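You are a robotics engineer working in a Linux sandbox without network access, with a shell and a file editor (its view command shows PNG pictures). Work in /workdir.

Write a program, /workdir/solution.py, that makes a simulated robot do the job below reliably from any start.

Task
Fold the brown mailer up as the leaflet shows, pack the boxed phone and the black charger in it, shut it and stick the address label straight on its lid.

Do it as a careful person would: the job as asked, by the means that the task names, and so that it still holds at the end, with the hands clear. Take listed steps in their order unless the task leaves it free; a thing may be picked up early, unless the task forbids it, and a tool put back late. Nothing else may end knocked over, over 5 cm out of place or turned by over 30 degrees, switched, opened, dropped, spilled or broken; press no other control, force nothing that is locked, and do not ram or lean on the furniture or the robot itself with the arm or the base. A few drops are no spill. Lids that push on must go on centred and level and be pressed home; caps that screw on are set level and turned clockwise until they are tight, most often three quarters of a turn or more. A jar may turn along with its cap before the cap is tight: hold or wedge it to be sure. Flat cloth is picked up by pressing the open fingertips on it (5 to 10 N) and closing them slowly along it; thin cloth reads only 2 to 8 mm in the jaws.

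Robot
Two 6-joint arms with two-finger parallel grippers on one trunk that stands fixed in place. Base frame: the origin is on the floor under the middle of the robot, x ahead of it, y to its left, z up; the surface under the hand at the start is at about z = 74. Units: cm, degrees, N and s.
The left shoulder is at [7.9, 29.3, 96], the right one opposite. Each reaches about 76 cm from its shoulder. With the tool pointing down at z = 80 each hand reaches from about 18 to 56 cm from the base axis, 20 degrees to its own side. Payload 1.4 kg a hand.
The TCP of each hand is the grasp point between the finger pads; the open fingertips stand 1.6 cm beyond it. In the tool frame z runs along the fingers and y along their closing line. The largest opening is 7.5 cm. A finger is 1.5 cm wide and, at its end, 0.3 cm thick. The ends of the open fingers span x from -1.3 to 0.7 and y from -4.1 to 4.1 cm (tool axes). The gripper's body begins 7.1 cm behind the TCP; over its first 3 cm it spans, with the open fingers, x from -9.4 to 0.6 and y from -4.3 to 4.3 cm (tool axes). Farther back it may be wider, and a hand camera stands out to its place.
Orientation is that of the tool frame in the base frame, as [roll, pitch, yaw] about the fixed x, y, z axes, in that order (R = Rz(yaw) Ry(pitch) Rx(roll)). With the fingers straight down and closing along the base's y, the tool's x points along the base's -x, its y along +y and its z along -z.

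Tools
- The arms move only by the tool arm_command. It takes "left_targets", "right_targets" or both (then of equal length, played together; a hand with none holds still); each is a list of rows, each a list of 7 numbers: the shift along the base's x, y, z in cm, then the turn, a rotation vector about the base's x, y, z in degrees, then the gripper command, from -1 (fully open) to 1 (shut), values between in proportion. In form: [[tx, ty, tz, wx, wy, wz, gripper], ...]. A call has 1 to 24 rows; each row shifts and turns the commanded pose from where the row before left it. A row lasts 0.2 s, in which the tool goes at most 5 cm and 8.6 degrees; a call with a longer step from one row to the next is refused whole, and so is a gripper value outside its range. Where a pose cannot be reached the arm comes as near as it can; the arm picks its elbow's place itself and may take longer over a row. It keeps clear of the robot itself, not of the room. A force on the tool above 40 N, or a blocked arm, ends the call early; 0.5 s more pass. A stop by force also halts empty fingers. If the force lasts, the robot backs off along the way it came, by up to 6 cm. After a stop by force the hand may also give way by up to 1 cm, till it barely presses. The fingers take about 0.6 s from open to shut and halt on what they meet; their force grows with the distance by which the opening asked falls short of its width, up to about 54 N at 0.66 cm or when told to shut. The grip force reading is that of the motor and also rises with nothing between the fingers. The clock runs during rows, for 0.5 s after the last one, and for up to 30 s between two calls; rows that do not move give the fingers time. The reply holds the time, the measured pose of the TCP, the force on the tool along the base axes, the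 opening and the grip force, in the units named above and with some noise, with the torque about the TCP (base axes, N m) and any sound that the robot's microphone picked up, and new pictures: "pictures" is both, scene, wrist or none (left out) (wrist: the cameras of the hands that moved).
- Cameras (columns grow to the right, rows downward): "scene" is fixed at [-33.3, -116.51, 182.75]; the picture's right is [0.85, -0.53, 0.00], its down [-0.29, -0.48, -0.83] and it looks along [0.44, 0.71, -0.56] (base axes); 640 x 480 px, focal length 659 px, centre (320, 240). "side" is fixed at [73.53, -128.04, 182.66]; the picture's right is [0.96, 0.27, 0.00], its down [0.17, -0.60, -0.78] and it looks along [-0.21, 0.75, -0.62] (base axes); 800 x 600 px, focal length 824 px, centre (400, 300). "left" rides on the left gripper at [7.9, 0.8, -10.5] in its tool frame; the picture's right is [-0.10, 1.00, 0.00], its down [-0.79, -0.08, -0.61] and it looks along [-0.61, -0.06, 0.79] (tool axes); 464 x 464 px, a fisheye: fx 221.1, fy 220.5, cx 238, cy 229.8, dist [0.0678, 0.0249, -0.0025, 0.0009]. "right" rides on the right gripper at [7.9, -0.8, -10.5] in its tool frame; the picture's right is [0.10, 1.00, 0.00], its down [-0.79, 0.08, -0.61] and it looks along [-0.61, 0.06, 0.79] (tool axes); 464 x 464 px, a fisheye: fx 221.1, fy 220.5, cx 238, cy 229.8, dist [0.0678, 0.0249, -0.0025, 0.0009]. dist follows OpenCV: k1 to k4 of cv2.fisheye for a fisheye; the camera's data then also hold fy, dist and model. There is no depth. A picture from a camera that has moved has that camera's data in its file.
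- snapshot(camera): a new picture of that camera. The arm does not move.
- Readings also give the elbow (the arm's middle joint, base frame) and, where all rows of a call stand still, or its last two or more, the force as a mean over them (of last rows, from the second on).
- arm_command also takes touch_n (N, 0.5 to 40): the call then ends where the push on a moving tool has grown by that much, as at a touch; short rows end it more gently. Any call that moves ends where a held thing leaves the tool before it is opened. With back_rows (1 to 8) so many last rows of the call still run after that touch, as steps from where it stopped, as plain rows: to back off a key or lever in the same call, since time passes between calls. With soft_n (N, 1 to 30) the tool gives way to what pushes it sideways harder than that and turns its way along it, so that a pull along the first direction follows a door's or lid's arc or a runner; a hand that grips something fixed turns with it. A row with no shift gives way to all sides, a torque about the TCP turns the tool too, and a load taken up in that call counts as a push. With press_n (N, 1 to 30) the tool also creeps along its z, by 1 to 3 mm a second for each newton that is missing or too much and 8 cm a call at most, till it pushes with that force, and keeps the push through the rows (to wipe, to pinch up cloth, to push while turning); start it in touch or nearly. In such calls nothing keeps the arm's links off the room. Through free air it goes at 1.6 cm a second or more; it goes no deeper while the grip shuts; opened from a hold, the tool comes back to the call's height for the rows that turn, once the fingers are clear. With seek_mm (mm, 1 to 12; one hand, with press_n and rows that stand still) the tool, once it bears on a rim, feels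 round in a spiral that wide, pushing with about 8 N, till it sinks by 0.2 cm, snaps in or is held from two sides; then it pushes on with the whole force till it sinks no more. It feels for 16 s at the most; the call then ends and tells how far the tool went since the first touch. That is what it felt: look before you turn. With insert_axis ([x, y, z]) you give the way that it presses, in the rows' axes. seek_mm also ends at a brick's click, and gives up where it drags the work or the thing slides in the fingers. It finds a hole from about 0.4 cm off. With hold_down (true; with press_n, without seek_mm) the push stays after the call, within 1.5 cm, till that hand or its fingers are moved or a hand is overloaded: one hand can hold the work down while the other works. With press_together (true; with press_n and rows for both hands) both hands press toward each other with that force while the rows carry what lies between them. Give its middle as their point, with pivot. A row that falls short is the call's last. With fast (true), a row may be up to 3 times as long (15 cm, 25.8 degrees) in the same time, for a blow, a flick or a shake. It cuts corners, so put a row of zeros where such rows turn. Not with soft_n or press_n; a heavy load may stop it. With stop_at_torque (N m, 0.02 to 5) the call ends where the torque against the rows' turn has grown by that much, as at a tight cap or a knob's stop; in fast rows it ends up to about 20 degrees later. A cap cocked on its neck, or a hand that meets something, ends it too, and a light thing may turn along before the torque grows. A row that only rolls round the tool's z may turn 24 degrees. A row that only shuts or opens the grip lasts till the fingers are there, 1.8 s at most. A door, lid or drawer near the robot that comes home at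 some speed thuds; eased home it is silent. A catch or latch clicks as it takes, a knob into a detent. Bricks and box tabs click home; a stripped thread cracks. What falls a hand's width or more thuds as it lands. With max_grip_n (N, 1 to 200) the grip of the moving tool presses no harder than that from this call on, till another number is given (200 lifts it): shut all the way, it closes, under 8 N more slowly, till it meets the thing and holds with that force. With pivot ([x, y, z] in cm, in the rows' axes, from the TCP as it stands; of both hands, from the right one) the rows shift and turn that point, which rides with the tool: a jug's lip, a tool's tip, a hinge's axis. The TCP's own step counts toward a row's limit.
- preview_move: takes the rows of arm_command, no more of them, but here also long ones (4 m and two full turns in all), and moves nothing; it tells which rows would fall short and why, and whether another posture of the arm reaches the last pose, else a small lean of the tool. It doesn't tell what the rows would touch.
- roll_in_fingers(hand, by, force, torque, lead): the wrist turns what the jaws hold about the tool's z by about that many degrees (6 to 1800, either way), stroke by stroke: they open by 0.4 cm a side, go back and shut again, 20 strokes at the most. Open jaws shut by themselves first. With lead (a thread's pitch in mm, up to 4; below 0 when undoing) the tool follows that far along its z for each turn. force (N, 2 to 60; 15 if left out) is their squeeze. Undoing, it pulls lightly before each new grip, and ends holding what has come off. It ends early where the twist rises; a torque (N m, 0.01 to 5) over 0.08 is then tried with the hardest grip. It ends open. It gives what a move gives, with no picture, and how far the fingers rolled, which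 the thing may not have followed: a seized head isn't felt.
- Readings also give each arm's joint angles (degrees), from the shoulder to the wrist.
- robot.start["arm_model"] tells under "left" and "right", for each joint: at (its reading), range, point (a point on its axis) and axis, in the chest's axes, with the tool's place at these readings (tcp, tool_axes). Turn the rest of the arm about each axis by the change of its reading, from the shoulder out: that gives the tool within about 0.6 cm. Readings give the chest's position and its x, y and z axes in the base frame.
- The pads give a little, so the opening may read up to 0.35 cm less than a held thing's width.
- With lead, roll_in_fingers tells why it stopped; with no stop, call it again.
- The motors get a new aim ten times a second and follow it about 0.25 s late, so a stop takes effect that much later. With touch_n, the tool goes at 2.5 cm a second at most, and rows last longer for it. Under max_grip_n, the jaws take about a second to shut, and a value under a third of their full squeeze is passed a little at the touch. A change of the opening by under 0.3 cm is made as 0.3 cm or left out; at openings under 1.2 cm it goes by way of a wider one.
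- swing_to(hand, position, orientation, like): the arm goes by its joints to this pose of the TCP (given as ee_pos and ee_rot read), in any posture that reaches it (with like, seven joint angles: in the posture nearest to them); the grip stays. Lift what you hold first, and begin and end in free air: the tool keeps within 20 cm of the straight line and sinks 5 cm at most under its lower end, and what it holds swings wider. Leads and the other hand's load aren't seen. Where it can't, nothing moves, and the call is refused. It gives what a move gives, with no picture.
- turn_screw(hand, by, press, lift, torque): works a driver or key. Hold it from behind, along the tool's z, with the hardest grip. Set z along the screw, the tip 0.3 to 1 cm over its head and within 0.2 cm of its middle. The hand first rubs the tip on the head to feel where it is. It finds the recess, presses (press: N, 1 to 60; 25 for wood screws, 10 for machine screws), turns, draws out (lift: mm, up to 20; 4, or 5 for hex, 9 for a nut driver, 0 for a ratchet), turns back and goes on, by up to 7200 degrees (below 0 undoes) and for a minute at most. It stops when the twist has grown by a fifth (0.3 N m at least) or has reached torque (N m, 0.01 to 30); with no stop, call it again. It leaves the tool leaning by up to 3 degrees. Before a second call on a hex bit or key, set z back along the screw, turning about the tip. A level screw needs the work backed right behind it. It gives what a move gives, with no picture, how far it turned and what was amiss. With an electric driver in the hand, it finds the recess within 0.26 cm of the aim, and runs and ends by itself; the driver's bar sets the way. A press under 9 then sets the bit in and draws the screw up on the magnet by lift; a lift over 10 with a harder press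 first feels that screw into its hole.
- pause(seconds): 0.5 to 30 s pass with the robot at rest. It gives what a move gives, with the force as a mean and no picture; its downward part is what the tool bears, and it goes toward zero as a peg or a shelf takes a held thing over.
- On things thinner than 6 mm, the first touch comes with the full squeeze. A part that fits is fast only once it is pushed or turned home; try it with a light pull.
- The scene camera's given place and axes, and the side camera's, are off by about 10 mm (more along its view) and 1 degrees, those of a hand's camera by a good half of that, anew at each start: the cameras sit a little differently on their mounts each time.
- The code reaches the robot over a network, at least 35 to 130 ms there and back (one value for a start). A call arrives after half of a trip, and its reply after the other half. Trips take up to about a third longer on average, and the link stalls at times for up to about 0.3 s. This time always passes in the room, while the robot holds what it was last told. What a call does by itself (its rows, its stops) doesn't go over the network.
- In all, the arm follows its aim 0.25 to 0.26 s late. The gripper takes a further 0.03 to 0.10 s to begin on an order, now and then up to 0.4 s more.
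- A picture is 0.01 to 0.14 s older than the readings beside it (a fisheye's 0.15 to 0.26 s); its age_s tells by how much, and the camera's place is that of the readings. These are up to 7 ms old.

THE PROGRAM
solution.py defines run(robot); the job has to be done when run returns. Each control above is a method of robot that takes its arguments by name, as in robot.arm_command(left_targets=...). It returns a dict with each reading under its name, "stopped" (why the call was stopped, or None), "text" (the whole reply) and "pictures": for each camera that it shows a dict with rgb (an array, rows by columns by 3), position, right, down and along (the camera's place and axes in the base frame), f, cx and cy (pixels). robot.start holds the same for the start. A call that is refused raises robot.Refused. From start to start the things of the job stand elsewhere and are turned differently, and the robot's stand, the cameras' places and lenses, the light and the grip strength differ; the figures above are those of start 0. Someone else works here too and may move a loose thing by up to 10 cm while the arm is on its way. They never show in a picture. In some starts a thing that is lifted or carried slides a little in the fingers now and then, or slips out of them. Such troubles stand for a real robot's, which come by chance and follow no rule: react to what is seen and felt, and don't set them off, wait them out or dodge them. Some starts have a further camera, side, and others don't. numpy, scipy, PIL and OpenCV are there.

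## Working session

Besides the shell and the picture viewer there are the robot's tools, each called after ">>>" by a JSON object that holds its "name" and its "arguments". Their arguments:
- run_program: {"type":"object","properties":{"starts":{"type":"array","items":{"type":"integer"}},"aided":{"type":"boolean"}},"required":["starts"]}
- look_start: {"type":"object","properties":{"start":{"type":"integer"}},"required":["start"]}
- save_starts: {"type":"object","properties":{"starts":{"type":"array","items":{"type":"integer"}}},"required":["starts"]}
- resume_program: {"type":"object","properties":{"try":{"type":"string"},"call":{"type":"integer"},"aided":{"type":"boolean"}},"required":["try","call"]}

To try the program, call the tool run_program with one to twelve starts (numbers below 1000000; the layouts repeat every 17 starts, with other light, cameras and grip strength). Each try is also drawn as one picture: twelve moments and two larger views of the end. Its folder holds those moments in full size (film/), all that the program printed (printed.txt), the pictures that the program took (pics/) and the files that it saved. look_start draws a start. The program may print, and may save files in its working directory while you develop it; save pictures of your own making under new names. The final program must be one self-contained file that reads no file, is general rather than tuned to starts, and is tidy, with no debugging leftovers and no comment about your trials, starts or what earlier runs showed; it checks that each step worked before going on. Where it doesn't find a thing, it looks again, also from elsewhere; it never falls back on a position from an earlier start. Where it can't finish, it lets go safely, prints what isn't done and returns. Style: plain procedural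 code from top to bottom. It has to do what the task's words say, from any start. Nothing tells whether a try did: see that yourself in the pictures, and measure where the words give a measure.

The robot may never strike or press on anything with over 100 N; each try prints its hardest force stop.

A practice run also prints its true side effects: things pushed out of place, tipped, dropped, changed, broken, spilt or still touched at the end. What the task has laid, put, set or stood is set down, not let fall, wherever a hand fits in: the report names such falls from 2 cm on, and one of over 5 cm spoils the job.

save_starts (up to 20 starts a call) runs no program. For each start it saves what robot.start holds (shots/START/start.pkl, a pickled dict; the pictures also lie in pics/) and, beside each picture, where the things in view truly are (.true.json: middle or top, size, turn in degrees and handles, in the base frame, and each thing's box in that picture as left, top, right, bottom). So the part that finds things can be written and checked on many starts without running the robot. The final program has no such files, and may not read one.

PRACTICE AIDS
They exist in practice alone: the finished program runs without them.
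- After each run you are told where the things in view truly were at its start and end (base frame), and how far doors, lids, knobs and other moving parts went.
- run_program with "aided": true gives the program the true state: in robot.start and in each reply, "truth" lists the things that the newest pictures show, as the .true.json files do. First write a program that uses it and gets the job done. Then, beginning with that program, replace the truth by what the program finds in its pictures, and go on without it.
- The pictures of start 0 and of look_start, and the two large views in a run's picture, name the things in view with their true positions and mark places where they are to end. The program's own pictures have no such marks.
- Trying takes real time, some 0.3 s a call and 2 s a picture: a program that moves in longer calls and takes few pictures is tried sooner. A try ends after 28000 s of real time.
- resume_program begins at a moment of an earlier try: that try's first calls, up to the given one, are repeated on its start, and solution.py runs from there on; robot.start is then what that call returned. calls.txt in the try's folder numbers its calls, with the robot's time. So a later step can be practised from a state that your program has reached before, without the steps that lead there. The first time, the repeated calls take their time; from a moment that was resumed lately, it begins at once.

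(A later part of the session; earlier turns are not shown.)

View /workdir/tmp/a.png

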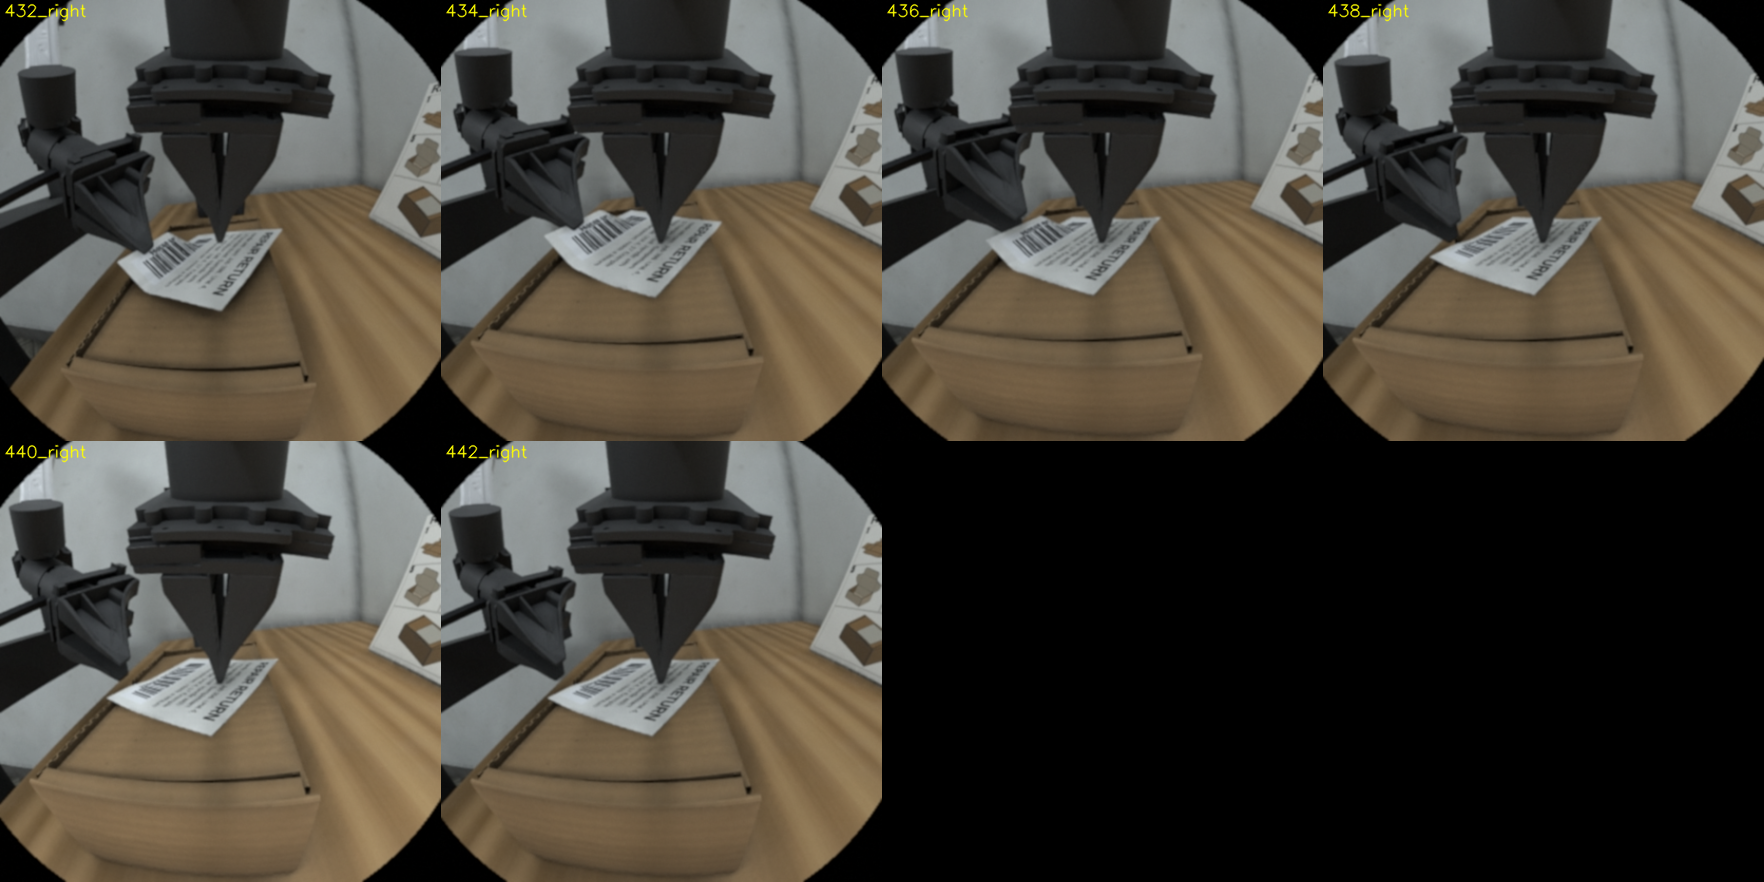

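```bash
cd /workdir; ls; wc -l src/*.py; cat harness.py
```

```text
__pycache__
dev.py
dry.py
harness.py
kin.py
lib.py
pics
resume_from
runs
shots
solution.py
src
start0
steps.py
tmp
   67 src/p1_math.py
  197 src/p2_arm.py
  274 src/p3_see.py
   91 src/p3b_find.py
  123 src/p4_calib.py
  104 src/p5_survey.py
  226 src/p6_handle.py
  280 src/p7_fold.py
  155 src/p8_pack.py
   63 src/p9_main.py
 1580 total
# dev only: recorder + checkpoints around the program in src/
import sys,os,pickle,glob,traceback,importlib,time,json
sys.path[:0]=['/workdir/src','/workdir']
import numpy as np
np.set_printoptions(precision=2,suppress=True,linewidth=220,legacy='1.25')
import p9_main as M, p4_calib, p2_arm
from p9_main import *
MODS=[m for k,m in sys.modules.items() if re.match(r'p\d\w?_',k)]
def patch(name,f):
    for m in MODS:
        if hasattr(m,name): setattr(m,name,f)
D=SimpleNamespace(n=0,truth={},step='',cam='side',film=False,views=0,split=None,also=None)
def log(*a):
    with open('log.txt','a') as f: print(*a,file=f)
def ab(n): return {'base':'tip','back':'bk','front':'fw','lid':'lid','flap':'flap'}.get(n) or ''.join(w[0] for w in n.replace('brown mailer ','').split())
def tstate(all=False):
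    out={ab(k):round(t['now']) for k,t in D.truth.items() if 'now' in t and (all or abs(t['now'])>3)}
    m=D.truth.get('brown mailer'); s=f"M({m['centre'][0]},{m['centre'][1]},{m['yaw']+90:.0f},t{m['tilt']})" if m else ''
    return s+' '+' '.join(f'{k}={v}' for k,v in sorted(out.items()))
def where():
    fr=[x for x in traceback.extract_stack() if '/src/p' in x.filename and x.name not in('move','play','carry_out','go','grip','travel','photograph','<listcomp>','<dictcomp>','<genexpr>')]
    return '>'.join(f'{x.name}:{x.lineno}' for x in fr[-2:])
BIG=('robot','views','reading','sightings','wood','mat','zone','free','arm','mount','places')
class Rec:
    def __init__(f,robot): f.r=robot; f.start=robot.start; f.Refused=robot.Refused; f.take(robot.start,0)
    def take(f,r,n=1):
        D.n+=n
        for t in r.get('truth') or []: D.truth[t['name']]=t
        return r
    def small(f):
        with open('small.pkl','ab') as g: pickle.dump((D.n,{k:v for k,v in vars(S).items() if k not in BIG},tstate()),g)
    def snapshot(f,camera):
        r=f.take(f.r.snapshot(camera=camera)); return r
    def pause(f,**k): return f.take(f.r.pause(**k))
    def preview_move(f,**k): D.n+=1; return f.r.preview_move(**k)
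    def arm_command(f,**k):
        keys=[x for x in k if x.endswith('_targets')]; n=len(k[keys[0]])
        if D.film and D.split and where().endswith(tuple(D.split[1:])) and n>D.split[0]:
            for i in range(0,n,D.split[0]):
                r=f.arm_command(**{**k,**{x:k[x][i:i+D.split[0]] for x in keys}})
                if r['stopped']: break
            return r
        f.small()
        with open('rows.pkl','ab') as g: pickle.dump((D.n+1,k),g)
        film=D.film and not where().startswith(D.skip); r=f.take(f.r.arm_command(**k)); S.reading=r; out=[]
        for h in HANDS:
            if h+'_targets' in k or film:
                t=fingertip(h) if hasattr(S,'mailer') else vec(0,0,0)
                out.append(f"{h[0].upper()}{t.round(1)} w{r[h+'_gripper_width']:.2f} g{r[h+'_grip_force']:.0f} F{np.round(r[h+'_contact_force']).astype(int)}".replace('  ',' '))
        short=[v for x,v in r.items() if 'out of reach' in x]; n=D.n
        if film: f.take(f.r.snapshot(camera=D.cam))
        if film and D.also: f.take(f.r.snapshot(camera=D.also))
        log(f'#{n}',where(),*out,r.get('heard') or '',('STOP '+r['stopped'][:90]) if r['stopped'] else '',('SHORT '+short[0]) if short else '',tstate() if film else '')
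        return r
def checkpoint(index):
    D.marks[index]=(D.n,S.reading['time'],pickle.dumps(({k:v for k,v in vars(S).items() if k not in('robot','reading','views')},D.truth)))
    pickle.dump(D.marks,open('marks.pkl','wb'))
def run(robot,until=None,film=(),extra=None,resume=None,skip=('look','zzz'),keep=True,split=None,pre=None,at=None,lead=None,start=None):
    D.split=split; rec=Rec(robot); first=0; D.marks={}; D.skip=tuple(skip)
    D.cam='side' if robot.start['time']>0 or 'side' in robot.start['pictures'] else 'scene'
    if robot.start['time']>0:
        t=robot.start['time']; cands=[]
        for p in sorted(glob.glob(f'/workdir/runs/{resume}*/marks.pkl')):
            marks=pickle.load(open(p,'rb')); cands+=[(abs(v[1]-t),k,marks) for k,v in marks.items()]
        e,first,marks=min(cands,key=lambda c:c[:2]); D.marks={k:v for k,v in marks.items() if k<first}
        if at:
            first=max(k for k,v in marks.items() if v[0]<=at); D.marks={k:v for k,v in marks.items() if k<=first}
        D.n=marks[first][0]; state,D.truth=pickle.loads(marks[first][2]); vars(S).update(state); S.robot,S.reading=rec,robot.start
        if at:
            D.n=at; small={}; n=0; g=os.path.exists(os.path.dirname(p)+'/small.pkl') and open(os.path.dirname(p)+'/small.pkl','rb')
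            while g:
                n,small,_=pickle.load(g)
                if n>=at: break
            vars(S).update(small); log('at',n); first=first+1 if start is None else start
        D.cam=getattr(S,'devcam','side'); log('resumed',first,round(e,2))
    else: set_up(rec); S.devcam=D.cam
    if pre: pre()
    if getattr(D,'strict',True) and robot.start['time']>0: patch('back_off',lambda:(_ for _ in ()).throw(Trouble('strict')))
    real_photo=p4_calib.photograph
    def photo(hand):
        snap=rec.snapshot; got={}
        def spy(camera): r=snap(camera); got.update(r['pictures'][camera]); return r
        rec.snapshot=spy; v=real_photo(hand); rec.snapshot=snap; v.n=D.n
        if keep:
            with open('views.pkl','ab') as f: pickle.dump((D.n,D.step,where(),hand,got,{k:x for k,x in S.reading.items() if k not in('pictures','text','truth','arm_model')},dict(S.error),getattr(S,'mailer',None),dict(D.truth)),f)
        return v
    patch('photograph',photo)
    if hasattr(M,'look'):
        real_look=M.look
        def look(*a,**k):
            t0=time.process_time(); r=real_look(*a,**k); m=S.mailer
            log(f"   LOOK {m.origin[0]:.1f},{m.origin[1]:.1f},{heading(m.axes):.0f} z{m.origin[2]-74:.1f} m{getattr(m,'match',0):.2f} {time.process_time()-t0:.0f}s",' '.join(f'{ab(k)}={v:.0f}' for k,v in sorted(m.folds.items()) if abs(v)>3),'| T',tstate()); return r
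        patch('look',look)
    M.print=lambda *a:(print(*a),log(*a))
    try:
        pickle.dump(D.marks,open('marks.pkl','wb'))
        if lead: D.film=bool(film); lead()
        for index,(name,act,check) in list(enumerate(M.STEPS))[first:]:
            S.reading=rec.take(robot.pause(seconds=.5))
            D.step=name; checkpoint(index)
            if until is not None and index>until: break
            D.film=index in film; log(f'== {index} {name} @{D.n}'); t0=time.process_time(); M.carry_out(name,act,check); log(f'   done cpu {time.process_time()-t0:.0f}s',tstate())
        if extra: D.film=False; extra()
    except (Trouble,robot.Refused) as e:
        print('TROUBLE',D.step,e); log('TROUBLE',e,'|'.join(f'{x.name}:{x.lineno}' for x in traceback.extract_tb(e.__traceback__)))
    print('end',D.step,tstate())
```

```bash
cd /workdir; cat src/p1_math.py src/p2_arm.py
```

```text
import re
from types import SimpleNamespace

import cv2
import numpy as np

HANDS = ('left', 'right')
SIDE = {'left': 1, 'right': -1}
OTHER = {'left': 'right', 'right': 'left'}
TABLE = 74.0
UP = np.array([0., 0., 1.])

S = SimpleNamespace()


# ---------------------------------------------------------------- rotations

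def vec(*values):
    return np.array(values, float)


def unit(v):
    return v / (np.linalg.norm(v, axis=-1, keepdims=True) + 1e-12)


def cos_sin(degrees):
    return np.cos(np.radians(degrees)), np.sin(np.radians(degrees))


def rot(w):
    """The matrix of a rotation vector in degrees."""
    return cv2.Rodrigues(np.radians(np.asarray(w, float)))[0]


def rotvec(R):
    return np.degrees(cv2.Rodrigues(np.ascontiguousarray(R))[0].ravel())


def rot_x(a):
    return rot((a, 0, 0))


def rot_y(a):
    return rot((0, a, 0))


def rot_z(a):
    return rot((0, 0, a))


def heading(R):
    return float(np.degrees(np.arctan2(R[1, 0], R[0, 0])))


def wrapped(angle, period=360):
    return (angle + period / 2) % period - period / 2


def tool_axes(along, camera_side):
    """The tool's frame from the way its fingers point and the side its camera is on."""
    z = unit(vec(*along))
    x = unit(vec(*camera_side) - z * (z @ camera_side))
    return np.array([x, np.cross(z, x), z]).T


class Trouble(Exception):
    """A step did not go as planned."""
from p1_math import *


# ---------------------------------------------------------------- the arms

JOINTS = [0, 1, 3, 4, 5, 6]
STIFFNESS = vec(72, 70, 80, 12, 10.5, 10.5)  # N m per radian
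TIP = 1.6
OPEN = 7.5
STAND = vec(15.1, 86)  # the front and the top of the robot's stand
GRIPPER = np.array([(x, side * y, z, radius) for side in (1, -1) for x, y, z, radius in (
    (0.3, 4.1, -0.4, 1.7), (9.1, 0, -12.5, 1.9), (-7.6, 3.3, -7, 4.1), (-0.5, 5.1, -6, 2.5), (-3.4, 0, -13.4, 3.5),
    (-2.8, 0, -17.9, 4), (-8, 0, -11.8, 2.4))])  # the balls that the robot keeps off itself, in the tool's frame


def set_up(robot):
    start = robot.start
    S.robot, S.reading, S.heard, S.holder = robot, start, '', None
    S.arm, S.error, S.command, S.astray = {}, {}, {}, dict.fromkeys(HANDS, False)
    for hand in HANDS:
        model, chest = start['arm_model'][hand], vec(*start['chest position'])
        u, _, vt = np.linalg.svd(np.array(model['tool_axes']).T)
        S.arm[hand] = SimpleNamespace(
            zero=np.array(model['at'])[JOINTS], limits=(np.array(model['range'])[JOINTS] + (1, -1)).T,
            points=np.array(model['point'])[JOINTS] + chest, axes=unit(np.array(model['axis'])[JOINTS]),
            tcp=chest + model['tcp'], R=u @ vt)
        S.error[hand] = np.zeros(15)  # joint offsets, shift of the shoulder, shift and turn of the camera
        S.command[hand] = (*read_pose(hand), read_opening(hand))


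def read_pose(hand):
    roll, pitch, yaw = S.reading[hand + '_ee_rot']
    return vec(*S.reading[hand + '_ee_pos']), rot_z(yaw) @ rot_y(pitch) @ rot_x(roll)


def read_joints(hand):
    return np.array(S.reading[hand + '_joint angles'], float)[JOINTS]


def read_opening(hand):
    return float(np.clip(S.reading[hand + '_gripper_width'], 0, OPEN))


def forward(hand, q):
    """TCP, tool frame, joint places and joint axes at these joint angles."""
    arm = S.arm[hand]
    R, t, points, axes = np.eye(3), np.zeros(3), [], []
    for point, axis, angle in zip(arm.points, arm.axes, q - arm.zero):
        points.append(R @ point + t)
        axes.append(R @ axis)
        R = R @ rot(axis * angle)
        t = points[-1] - R @ point
    return R @ arm.tcp + t, R @ arm.R, np.array(points), np.array(axes)


def inverse(hand, point, R, lever):
    """The joint readings that truly put the end of a lever in the tool's frame on a point. Where the
    joints cannot give the frame R as well, the tool leans. Also returns the misses in cm and degrees."""
    arm, offset, point = S.arm[hand], S.error[hand][:6], point - S.error[hand][6:9]
    q = arm.zero.copy()
    for weight in [15] * 20 + [3] * 20:
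        tcp, frame, points, axes = forward(hand, q + offset)
        end, twist = tcp + frame @ lever, rotvec(R @ frame.T)
        miss = np.r_[point - end, weight * np.radians(twist)]
        if np.linalg.norm(miss) < 0.01:
            break
        J = np.r_[np.cross(axes, end - points).T, weight * axes.T]
        J[:, np.where(J.T @ miss > 0, q >= arm.limits[1], q <= arm.limits[0])] = 0
        step = np.degrees(np.linalg.solve(J.T @ J + 0.3 * np.eye(6), J.T @ miss))
        q = np.clip(q + step * 25 / max(25, abs(step).max()), *arm.limits)
    return q, np.linalg.norm(miss[:3]), np.linalg.norm(twist)


def corrected(hand, q, p, R, error):
    """Where the tool truly is when it is read at (p, R)."""
    read, true = forward(hand, q), forward(hand, q + error[:6])
    return p + true[0] - read[0] + error[6:9], true[1] @ read[1].T @ R


def true_pose(hand):
    return corrected(hand, read_joints(hand), *read_pose(hand), S.error[hand])


def goal(hand, point, R, opening=0., finger=0., force=None, give=15):
    """The command that puts a fingertip (finger = 1 or -1 along the tool's y, 0 for between the two)
    on a point, the tool leaning by up to `give` degrees if it must. The soft joints are wound up
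    beyond that pose so that the tip pushes with `force`."""
    q, miss, lean = inverse(hand, point, R, vec(0, finger * opening / 2, TIP))
    if miss > 0.5 or lean > give:
        raise Trouble(f'the {hand} hand cannot reach {np.round(point)}')
    if force is not None:
        _, _, points, axes = forward(hand, q + S.error[hand][:6])
        torque = np.cross(axes, point - points) @ force / 100
        q = np.clip(q + np.degrees(torque / STIFFNESS), *S.arm[hand].limits)
    return *forward(hand, q)[:2], opening


def shifted(command, shift, opening=None):
    return command[0] + shift, command[1], command[2] if opening is None else opening


def turned(command, pivot, turn):
    return pivot + rot(turn) @ (command[0] - pivot), rot(turn) @ command[1], command[2]


def stand_gap(command):
    """How far the gripper keeps from the robot's own stand."""
    centres = command[0] + GRIPPER[:, :3] @ command[1].T
    beyond = centres[:, ::2] - STAND
    return (np.linalg.norm(np.maximum(beyond, 0), axis=1) + np.minimum(beyond.max(1), 0) - GRIPPER[:, 3]).min()


def off_the_stand(command):
    for _ in range(20):
        if stand_gap(command) < 0.6:
            command = turned(command, command[0] + command[1][:, 2] * TIP, (0, 2, 0))
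    return command


def toward(start, end, distance, angle):
    """The command that leaves `start` for `end` by at most so many cm and degrees."""
    shift, twist = end[0] - start[0], rotvec(end[1] @ start[1].T)
    shift = unit(shift) * min(distance, np.linalg.norm(shift))
    twist = unit(twist) * min(angle, np.linalg.norm(twist))
    return start[0] + shift, rot(twist) @ start[1], end[2]


def apart(a, b):
    return vec(np.linalg.norm(b[0] - a[0]), np.linalg.norm(rotvec(b[1] @ a[1].T)))


def rows_along(start, way, speed, turn):
    """Commands at most `speed` cm and `turn` degrees apart that lead through a list of commands."""
    rows = []
    for a, b in zip([start] + way, way):
        count = max(1, int(np.ceil(max(apart(a, b) / (speed, turn)))))
        rows += [off_the_stand(toward(a, b, *apart(a, b) * k / count)) for k in range(1, count + 1)]
    return rows


def play(ways, options):
    """Sends one call's rows, keeps track of the commanded poses and returns how many rows ran."""
    sent, targets = {hand: [S.command[hand]] for hand in ways}, {}
    for hand, rows in sent.items():
        for wanted in ways[hand]:
            rows.append(toward(rows[-1], wanted, 4.95, 8.55))
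        targets[hand + '_targets'] = [
            [*map(float, b[0] - a[0]), *map(float, rotvec(b[1] @ a[1].T)), float(1 - 2 * b[2] / OPEN)]
            for a, b in zip(rows, rows[1:])]
    S.reading = S.robot.arm_command(**targets, **options)
    S.heard += S.reading.get('heard') or ''
    stopped = S.reading['stopped']
    short = {key.split()[0]: text for key, text in S.reading.items() if 'out of reach' in key}
    ended = re.search(r'row (\d+)', stopped or ''.join(short.values()))
    for hand, rows in sent.items():
        ran = min(int(ended[1]), len(rows) - 1) if ended else len(rows) - 1
        lack = re.search(r'short by ([\d.]+) cm and ([\d.]+)', short.get(hand, ''))
        S.command[hand] = toward(rows[ran], rows[ran - 1], float(lack[1]), float(lack[2]))[:2] + rows[ran][2:] if lack else rows[ran]
        S.astray[hand] |= hand in short
    for hand in HANDS if stopped else ():
        S.command[hand], S.astray[hand] = (*read_pose(hand), S.command[hand][2]), True
    if stopped and 'left the tool' not in stopped:
        raise Trouble(stopped)
    return ran


def move(ways, speed=3., turn=8., rest=0, **options):
    """Leads each hand through its list of commands; `rest` rows at the end stand still."""
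    ways = {hand: rows_along(S.command[hand], way, speed, turn) for hand, way in ways.items()}
    count = max(map(len, ways.values())) + rest
    ways = {hand: way + way[-1:] * (count - len(way)) for hand, way in ways.items()}
    done = 0
    while done < count:
        done += play({hand: way[done:done + 24] for hand, way in ways.items()}, options)
    for hand, way in ways.items():
        if S.astray[hand] and not S.reading['stopped'] and apart(S.command[hand], way[-1])[0] > 3:
            raise Trouble(f'the {hand} hand did not get to its place')


def travel(ways, **options):
    """A quick move that ends in free air, where what the hand sags is made up for from then on."""
    move(ways, speed=4.8, turn=8.2, rest=2, **options)
    for hand in ways:
        command, reading = S.command[hand], (*read_pose(hand), S.command[hand][2])
        lag = apart(command, reading)
        if lag[0] > 3 and not S.astray[hand]:
            raise Trouble(f'the {hand} hand is held up')
        S.command[hand] = toward(command, reading, *lag * (1 if S.astray[hand] else 0.3))
        S.astray[hand] = False


def go(hand, *way, **options):
    move({hand: list(way)}, **options)


def grip(hand, opening, **options):
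    go(hand, shifted(S.command[hand], 0, opening), rest=3, **options)
```

```bash
cd /workdir; cat src/p3_see.py src/p3b_find.py
```

```text
from p2_arm import *


# ---------------------------------------------------------------- cameras

def project(view, points):
    """Pixels of points given in the base frame."""
    X = (points - view.position) @ view.axes
    radius = np.hypot(X[..., 0], X[..., 1]) + 1e-9
    angle = np.minimum(np.arctan2(radius, X[..., 2]), 1.4)
    bent = angle * np.polyval(view.lens, angle ** 2)
    return view.centre + view.focal * X[..., :2] * (bent / radius)[..., None]


def rays(view, pixels):
    xy = (np.asarray(pixels, float) - view.centre) / view.focal
    bent = np.linalg.norm(xy, axis=-1, keepdims=True) + 1e-9
    angle = bent
    for _ in range(12):
        angle = bent / np.polyval(view.lens, angle ** 2)
    return np.concatenate([np.sin(angle) * xy / bent, np.cos(angle)], -1) @ view.axes.T


def sample(image, pixels):
    flat = pixels.reshape(len(pixels), -1, 2).astype(np.float32)
    values = cv2.remap(image, flat[..., 0], flat[..., 1], cv2.INTER_LINEAR)
    return values.reshape(pixels.shape[:-1] + image.shape[2:])


def disc(radius):
    return cv2.getStructuringElement(cv2.MORPH_ELLIPSE, (2 * radius + 1,) * 2)


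def ramp(x, low, high):
    return np.clip((x - low) / (high - low), 0, 1)


def table_grid(height, cell):
    """Points over the bench; rows run along x and columns along y."""
    xs, ys = np.arange(0, 100, cell), np.arange(-75, 75, cell)
    return np.stack(np.broadcast_arrays(xs[:, None], ys[None], TABLE + height), -1)


def make_view(picture):
    """A hand camera's picture as brightness, brownness and greenness against the bench's wood, all
    logarithmic. `open` is where the hand itself is not; `clear` leaves out other dark things too."""
    u, _, vt = np.linalg.svd(np.array([picture['right'], picture['down'], picture['along']]).T)
    view = SimpleNamespace(
        position=vec(*picture['position']), axes=u @ vt, centre=vec(picture['cx'], picture['cy']),
        focal=vec(picture['f'], picture['fy']), lens=[*picture['dist'][::-1], 1])
    log = np.log(cv2.GaussianBlur(picture['rgb'].astype(np.float32), (0, 0), 0.7) + 4)
    tones = np.dstack([log.mean(2), log[..., 0] - log[..., 2], log[..., 1] - log[..., 2]])
    smooth = cv2.GaussianBlur(tones, (0, 0), 1.5)
    view.open = np.zeros(log.shape[:2], np.float32)
    cv2.circle(view.open[4:-4, 4:-4], np.round(view.centre - 4).astype(int), round(1.22 * picture['f']), 1, -1)
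    pixels = project(view, table_grid(0, 1.)[20:70, 35:125])
    bench = sample(smooth, pixels)[sample(view.open, pixels) > 0.9]
    bench = bench[bench[:, 0] > np.percentile(bench[:, 0], 90) - 0.7]
    wood = np.median(bench[abs(bench[:, 1] - np.percentile(bench[:, 1], 80)) < 0.08], 0)
    view.tones, smooth = tones - wood, smooth - wood
    dark = ((smooth[..., 0] < -0.55) & (smooth[..., 1] < -0.35)).astype(np.uint8)
    view.clear = view.open * (1 - cv2.dilate(cv2.morphologyEx(dark, cv2.MORPH_OPEN, disc(3)), disc(3)))
    return view


# ---------------------------------------------------------------- the mailer's shape
# Mailer frame: origin on the table under the middle of the base, u toward the lid, v to the left.
# The base and the back wall both hinge on the crease between them, which stays on the table.

CARD = 0.3
DEPTH, WIDTH, HEIGHT = 5.39, 9.83, 6.48
EAR_V, WING_V, LID_LENGTH = 9.5, 8.68, 10.52
LID_U = DEPTH + HEIGHT


def symmetric(half, flip):
    return half + [(flip[0] * u, flip[1] * v) for u, v in half[::-1]]


def mailer_panels():
    """name: (parent, direction from the crease outward, distance of the crease, outline)."""
    about_u, about_v = (1, -1), (-1, 1)
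    ear = [(5.7, EAR_V), (5.7, 14.2), (6.1, 14.6), (10.1, 14.6), (11.55, 12.1), (11.7, EAR_V)]
    wing = [(12.2, WING_V), (12.45, 10.0), (13.35, 11.5), (14.7, 12.9), (16.5, 14.27), (19.75, 14.27),
            (21.7, WING_V)]
    panels = {
        'base': (None, (-1, 0), -DEPTH, symmetric([(-DEPTH, WIDTH), (DEPTH, WIDTH)], about_u)),
        'front': ('base', (-1, 0), DEPTH, symmetric(
            [(-DEPTH, EAR_V), (-LID_U, EAR_V), (-LID_U, 1.1), (-11.1, 0.8), (-10.8, 0.01)], about_u)),
        'back': (None, (1, 0), DEPTH, symmetric([(DEPTH, EAR_V), (LID_U, EAR_V)], about_u)),
        'lid': ('back', (1, 0), LID_U, symmetric([(LID_U, WING_V), (22.39, WING_V)], about_u)),
        'flap': ('lid', (1, 0), 22.39, symmetric([(22.39, 8.3), (27.0, 8.15), (27.9, 7.6), (28.25, 6.7)], about_u)),
    }
    for hand, side in SIDE.items():
        for name, parent, crease, outline in (
                ('front ear', 'front', EAR_V, [(-u, v) for u, v in ear]),
                ('back ear', 'back', EAR_V, ear),
                ('wing', 'lid', WING_V, wing),
                ('wall', 'base', WIDTH, symmetric([(DEPTH, WIDTH), (DEPTH, 16.33)], about_v)),
                ('rim', hand + ' wall', 16.33, symmetric([(5.0, 16.33), (5.0, 17.0)], about_v)),
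                ('liner', hand + ' rim', 17.0, symmetric([(5.0, 17.0), (4.75, 23.42)], about_v))):
            panels[f'{hand} {name}'] = (parent, (0, side), crease, [(u, side * v) for u, v in outline])
    return panels


PANELS = mailer_panels()
NAMES = list(PANELS)


def hangs_on(name, ancestor):
    return name is not None and (name == ancestor or hangs_on(PANELS[name][0], ancestor))


CARRIED = {ancestor: np.array([hangs_on(name, ancestor) for name in NAMES]) for ancestor in NAMES}


def panel_map():
    """Which panel lies where in the flat blank, 20 cells to the cm; -1 where there is none."""
    cells = np.full((1200, 1200), -1, np.int16)
    for index, (_, _, _, outline) in enumerate(PANELS.values()):
        cv2.fillPoly(cells, [np.round((np.array(outline)[:, ::-1] + 30) * 320).astype(np.int32)], index, shift=4)
    return cells


PANEL_MAP = panel_map()


def panel_at(flat):
    cell = np.clip(np.round((flat[..., :2] + 30) * 20), 0, 1199).astype(int)
    return PANEL_MAP[cell[..., 0], cell[..., 1]]


def mailer_edges():
    """Short pieces of all edges: (panel, middle, half tangent, outward normal, is a crease)."""
    def on_crease(index, point):
        _, out, crease, _ = PANELS[NAMES[index]]
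        return index >= 0 and abs(point[:2] @ out - crease) < 0.01

    pieces = []
    for index, (_, _, _, outline) in enumerate(PANELS.values()):
        corners = np.c_[outline, np.zeros(len(outline))]
        for a, b in zip(corners, np.roll(corners, -1, 0)):
            count = int(round(np.linalg.norm(b - a) / 1.3))
            out = unit(np.cross(b - a, UP)) * np.sign(cv2.contourArea(corners[:, :2].astype(np.float32), True))
            for k in range(count):
                middle = a + (b - a) * (k + 0.5) / count
                if on_crease(index, middle) or not on_crease(panel_at(middle + 0.1 * out), middle):
                    pieces.append((index, middle, (b - a) / count / 2, out, on_crease(index, middle)))
    for u in (-3.4, -2.3, 2.3, 3.4):
        for v, out in ((8.9, 1), (9.45, -1), (-8.9, -1), (-9.45, 1)):
            pieces.append((0, vec(u, v, 0), vec(0.5, 0, 0), vec(0, out, 0), False))
    return [np.array(column) for column in zip(*pieces)]


EDGES = mailer_edges()


def panel_frames(origin, axes, folds):
    """Turn and shift that take each panel from the flat blank to its place."""
    frames = {None: (axes, origin + axes[:, 2] * CARD / 2)}
    for name, (parent, out, crease, _) in PANELS.items():
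        R, t = frames[parent]
        out = vec(*out, 0)
        turn = rot(vec(out[1], -out[0], 0) * folds.get(name, 0))
        frames[name] = (R @ turn, t + R @ (out - turn @ out) * crease)
    return np.array([frames[n][0] for n in NAMES]), np.array([frames[n][1] for n in NAMES])


def placed_edges(origin, axes, folds, eye):
    """The pieces of the mailer's edges that show from a point: (panel, middle, half tangent, normal)."""
    R, t = panel_frames(origin, axes, folds)
    panel, middle, half, out, crease = EDGES
    middle, half, out = (np.einsum('nij,nj->ni', R[panel], x) for x in (middle, half, out))
    middle = middle + t[panel]
    sight = unit(eye - middle)
    facing = np.sum(sight * R[panel, :, 2], 1)
    lift = R[panel, :, 2] * (np.sign(facing) * CARD / 2)[:, None]
    folded = np.array([abs(folds.get(name, 0)) > 45 for name in NAMES])[panel]
    near = ~crease | folded
    far = ~crease & (np.sum(sight * out, 1) > 0.25)
    pick = np.r_[np.flatnonzero(near), np.flatnonzero(far)]
    points = np.r_[(middle + lift * ~crease[:, None])[near], (middle - lift)[far]]
    local, eyes = np.einsum('pnj,pji->pni', points - t[:, None], R), np.einsum('pj,pji->pi', eye - t, R)[:, None]
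    share = local[..., 2] / (local[..., 2] - eyes[..., 2] + 1e-9)
    hidden = (panel_at(local + share[..., None] * (eyes - local)) == np.arange(len(NAMES))[:, None])
    hidden &= (share > 0) & (share < 1) & (abs(local[..., 2]) > 0.2)
    shown = ~hidden.any(0)
    return panel[pick][shown], points[shown], half[pick][shown], out[pick][shown]


# ---------------------------------------------------------------- fitting edges

CHANCE = 0.35  # an edge backed less than this counts against a guess


def edge_marks(view, points, halves, reach, patch=None):
    """Where the picture has edges across each piece, up to `reach` pixels off. Given the image of
    a patch, only where that ends, to the left of the pieces."""
    pixels = project(view, points)
    along = project(view, points + halves) - pixels
    normals = unit(along[:, ::-1] * (1, -1))
    steps = np.arange(-reach - 2, reach + 3)
    grid = (pixels[:, None, None] + normals[:, None, None] * steps[:, None, None]
            + along[:, None, None] * np.linspace(-0.8, 0.8, 5)[:, None])
    profile = sample(view.tones if patch is None else patch, grid).mean(2)
    fall = profile[:, :-2] - profile[:, 2:]
    slope = np.hypot(0.5 * fall[..., 0], 0.9 * fall[..., 1]) if patch is None else np.maximum(0.15 * fall, 0)
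    before, here, after = slope[:, :-2], slope[:, 1:-1], slope[:, 2:]
    clear = sample(view.clear if patch is None else view.open, grid[:, 2:-2, 2]) > 0.5
    strength = np.where((here > before) & (here >= after) & clear, here ** 2 / (here ** 2 + 0.03 ** 2), 0)
    offsets = steps[2:-2] + np.clip((after - before) / (4 * here - 2 * before - 2 * after + 1e-9), -0.5, 0.5)
    weight = clear[:, reach] * np.clip(np.linalg.norm(along, axis=1) / 2 - 0.2, 0, 1)
    return normals, offsets, strength * weight[:, None] ** 0.5, weight


def pose_jacobian(view, points, normals, pivot):
    """How far each piece moves across itself, in pixels, per cm of shift and degree of turn."""
    pixels = project(view, points)
    shift = np.stack([np.sum((project(view, points + 0.01 * e) - pixels) * normals, 1) * 100 for e in np.eye(3)], 1)
    return np.c_[shift, np.radians(np.cross(points - pivot, shift))]


def pull_to_edges(J, offsets, strength, information, gap, widths):
    """The step that best lays the pieces on edges, given a prior that is `gap` away."""
    step = np.zeros(J.shape[1])
    for width in widths:
        weight = strength * np.exp(-0.5 * ((offsets - (J @ step)[:, None]) / width) ** 2)
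        total = weight.sum(1)
        aim = (weight * offsets).sum(1) / (total + 1e-9)
        trust = total / (total + 0.2) / (2 * width) ** 2
        firmness = (J.T * trust) @ J + information
        step = np.linalg.solve(firmness, (J.T * trust) @ aim + information @ gap)
    return step, firmness


def support(offsets, strength, width=1.0):
    return (strength * np.exp(-0.5 * (offsets / width) ** 2)).max(1)


def fit_mailer(views, mailer, pose_slack, camera_slack, fold_slack=None, reach=14):
    """Lays the mailer's edges on those in the pictures. The slacks say how far its pose, each
    camera's pose and the named folds may be off. Returns the mailer and the adjusted views."""
    fold_slack = fold_slack or {}
    free = 6 + len(fold_slack)
    information = np.diag(np.r_[pose_slack, list(fold_slack.values()), np.tile(camera_slack, len(views))] ** -2.)
    views = [SimpleNamespace(**vars(view)) for view in views]
    origin, axes, folds = mailer.origin, mailer.axes, dict(mailer.folds)
    total = np.zeros(len(information))
    for width, last in ((reach / 2.2, reach / 6), (reach / 5, 1.1), (1.3, 0.8), (0.8, 0.8)):
        R, t = panel_frames(origin, axes, folds)
        blocks = []
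        for k, view in enumerate(views):
            panel, points, halves, _ = placed_edges(origin, axes, folds, view.position)
            normals, offsets, strength, weight = edge_marks(view, points, halves, int(2.2 * width + 1.5))
            J = np.zeros((len(points), len(total)))
            J[:, :6] = pose_jacobian(view, points, normals, origin)
            J[:, free + 6 * k:free + 6 * k + 6] = -pose_jacobian(view, points, normals, view.position)
            for column, name in enumerate(fold_slack, 6):
                index, (out_u, out_v), crease = NAMES.index(name), *PANELS[name][1:3]
                hinge, axis = t[index] + R[index] @ vec(out_u, out_v, 0) * crease, R[index] @ vec(out_v, -out_u, 0)
                J[:, column] = np.radians(np.sum(np.cross(axis, points - hinge) * J[:, :3], 1)) * CARRIED[name][panel]
            blocks.append((J, offsets, strength, weight))
        J, offsets, strength, weight = map(np.concatenate, zip(*blocks))
        step, firmness = pull_to_edges(J, offsets, strength, information, -total, np.geomspace(width, last, 6))
        total += step
        origin, axes = origin + step[:3], rot(step[3:6]) @ axes
        for name, change in zip(fold_slack, step[6:]):
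            folds[name] = folds.get(name, 0) + change
        for view, change in zip(views, step[free:].reshape(-1, 6)):
            view.position, view.axes = view.position + change[:3], rot(change[3:]) @ view.axes
    backing = support(offsets, strength)
    return SimpleNamespace(
        origin=origin, axes=axes, folds=folds, firmness=firmness, score=weight @ (backing - CHANCE),
        match=weight @ backing / (weight.sum() + 1e-9), seen=weight.sum()), views
from p3_see import *


# ---------------------------------------------------------------- finding things

SIZE = {'phone': vec(13.2, 5.8, 1.7), 'charger': vec(4.75, 3.8, 2.1), 'label': vec(9.2, 9.6, 0)}
FEEDER_TOP = 7.5
LEVEL = vec(1, 1, 1e-3, 1e-3, 1e-3, 1)  # times a slack: what a thing that lies flat is free to do


def lying(x, y, yaw, height=0.):
    return SimpleNamespace(origin=vec(x, y, TABLE + height), axes=rot_z(yaw), folds={})


def from_above(view, image, height, cell):
    return sample((image * view.open).astype(np.float32), project(view, table_grid(height, cell)))


def patches(view):
    """How much each pixel looks like anything but wood, card or the blue mat; like white; like black."""
    light, brown, green = view.tones.transpose(2, 0, 1)
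    mat = ramp(green, -0.42, -0.5) * ramp(brown, -0.9, -1.1)
    foreign = np.maximum(ramp(brown, -0.15, -0.3), ramp(light, -0.7, -0.9)) * (1 - mat)
    white = ramp(light - 1.5 * brown, 0.45, 0.8) * ramp(light, -0.45, -0.3) * (1 - mat)
    return foreign, white, foreign * ramp(light, -0.15, -0.35)


def likely_places(view, images, stencils, height, cell, yaws):
    """The best places (score, x, y, yaw) for stencils laid over images that are seen from above."""
    grid, maps = table_grid(height, cell), [from_above(view, image, height, cell) for image in images]
    cells = np.stack(np.mgrid[-32:33, -32:33], -1) * cell
    places = []
    for yaw in yaws:
        score = sum(cv2.filter2D(layer, -1, stencil.astype(np.float32), borderType=cv2.BORDER_CONSTANT)
                    for layer, stencil in zip(maps, stencils(cells @ rot_z(yaw)[:2, :2])))
        best = np.unravel_index(score.argmax(), score.shape)
        places.append((score[best], *grid[best][:2], yaw))
    return sorted(places, reverse=True)


def blank_guesses(view):
    """Places where the table shows a patch of the blank's shape that is less brown than the wood."""
    def stencils(cells):
        inside = (panel_at(cells) >= 0).astype(np.float32)
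        return inside - cv2.GaussianBlur(inside, (0, 0), 2.5), -0.02 * inside

    brown = view.tones[..., 1]
    images = np.clip(-0.1 - brown, -0.1, 0.1) * (brown > -0.33) * view.clear, (brown < -0.33) * view.clear
    return [lying(*place[1:]) for place in likely_places(view, images, stencils, CARD, 1., range(-180, 180, 6))[:5]]


def box_corners(size):
    return np.array([(x, y, z) for x in (-0.5, 0.5) for y in (-0.5, 0.5) for z in (0, 1)]) * size


def fit_outline(view, patch, corners, thing, slack, widths=(6, 3, 2, 1.5)):
    """Lays the outline of a convex thing on that of a patch, which may be a little too fat or thin."""
    origin, axes, total = thing.origin, thing.axes, np.zeros(7)
    for width in widths:
        points = origin + corners @ axes.T
        hull = points[cv2.convexHull(project(view, points).astype(np.float32), returnPoints=False).ravel()]
        edges = np.roll(hull, -1, 0) - hull
        points = (hull[:, None] + edges[:, None] * np.linspace(0.15, 0.85, 6)[:, None]).reshape(-1, 3)
        normals, offsets, strength, weight = edge_marks(
            view, points, np.repeat(edges / 14, 6, 0), int(2.2 * width + 2.5), patch)
        J, offsets = np.c_[pose_jacobian(view, points, normals, origin), np.ones(len(points))], offsets - total[6]
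        step, _ = pull_to_edges(J, offsets, strength, np.diag(np.r_[slack, 1] ** -2.), -total, [width] * 5)
        origin, axes, total = origin + step[:3], rot(step[3:6]) @ axes, total + step
    return SimpleNamespace(origin=origin, axes=axes, seen=weight.mean(),
                           match=weight @ support(offsets, strength, 1.5) / (weight.sum() + 1e-9))


def find(name, view):
    """The phone, the charger or the label on its feeder, with a score that is near 1 for a good sight.
    The label's x axis points away from the robot, to the end that sticks on the feeder."""
    size, (foreign, white, black) = SIZE[name], patches(view)

    def stencils(cells):
        outside = (abs(cells) - size[:2] / 2).max(-1) - size[2] / 2
        inside, around = outside < -size[2] / 2, (outside > 0.7) & (outside < 2.7)
        return inside / inside.sum(), around / around.sum()

    images = {'phone': (white, -foreign), 'charger': (black, -1.5 * ramp(view.tones[..., 1], -0.15, -0.3)),
              'label': (white, np.minimum(black, 0.7) - 2 * white - 0.3)}[name]
    foot = FEEDER_TOP if name == 'label' else 0
    (score, x, y, yaw), = likely_places(view, images, stencils, foot + size[2] * 0.7, 0.5, range(-90, 90, 6))[:1]
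    thing = lying(x, y, wrapped(yaw, 90 if name == 'label' else 180), foot)
    thing = fit_outline(view, white if name == 'label' else foreign, box_corners(size), thing,
                        LEVEL * vec(2, 2, 1, 1, 1, 15))
    thing.score = min(score / 0.7, 1) * thing.match * min(thing.seen / 0.6, 1)
    return thing
```

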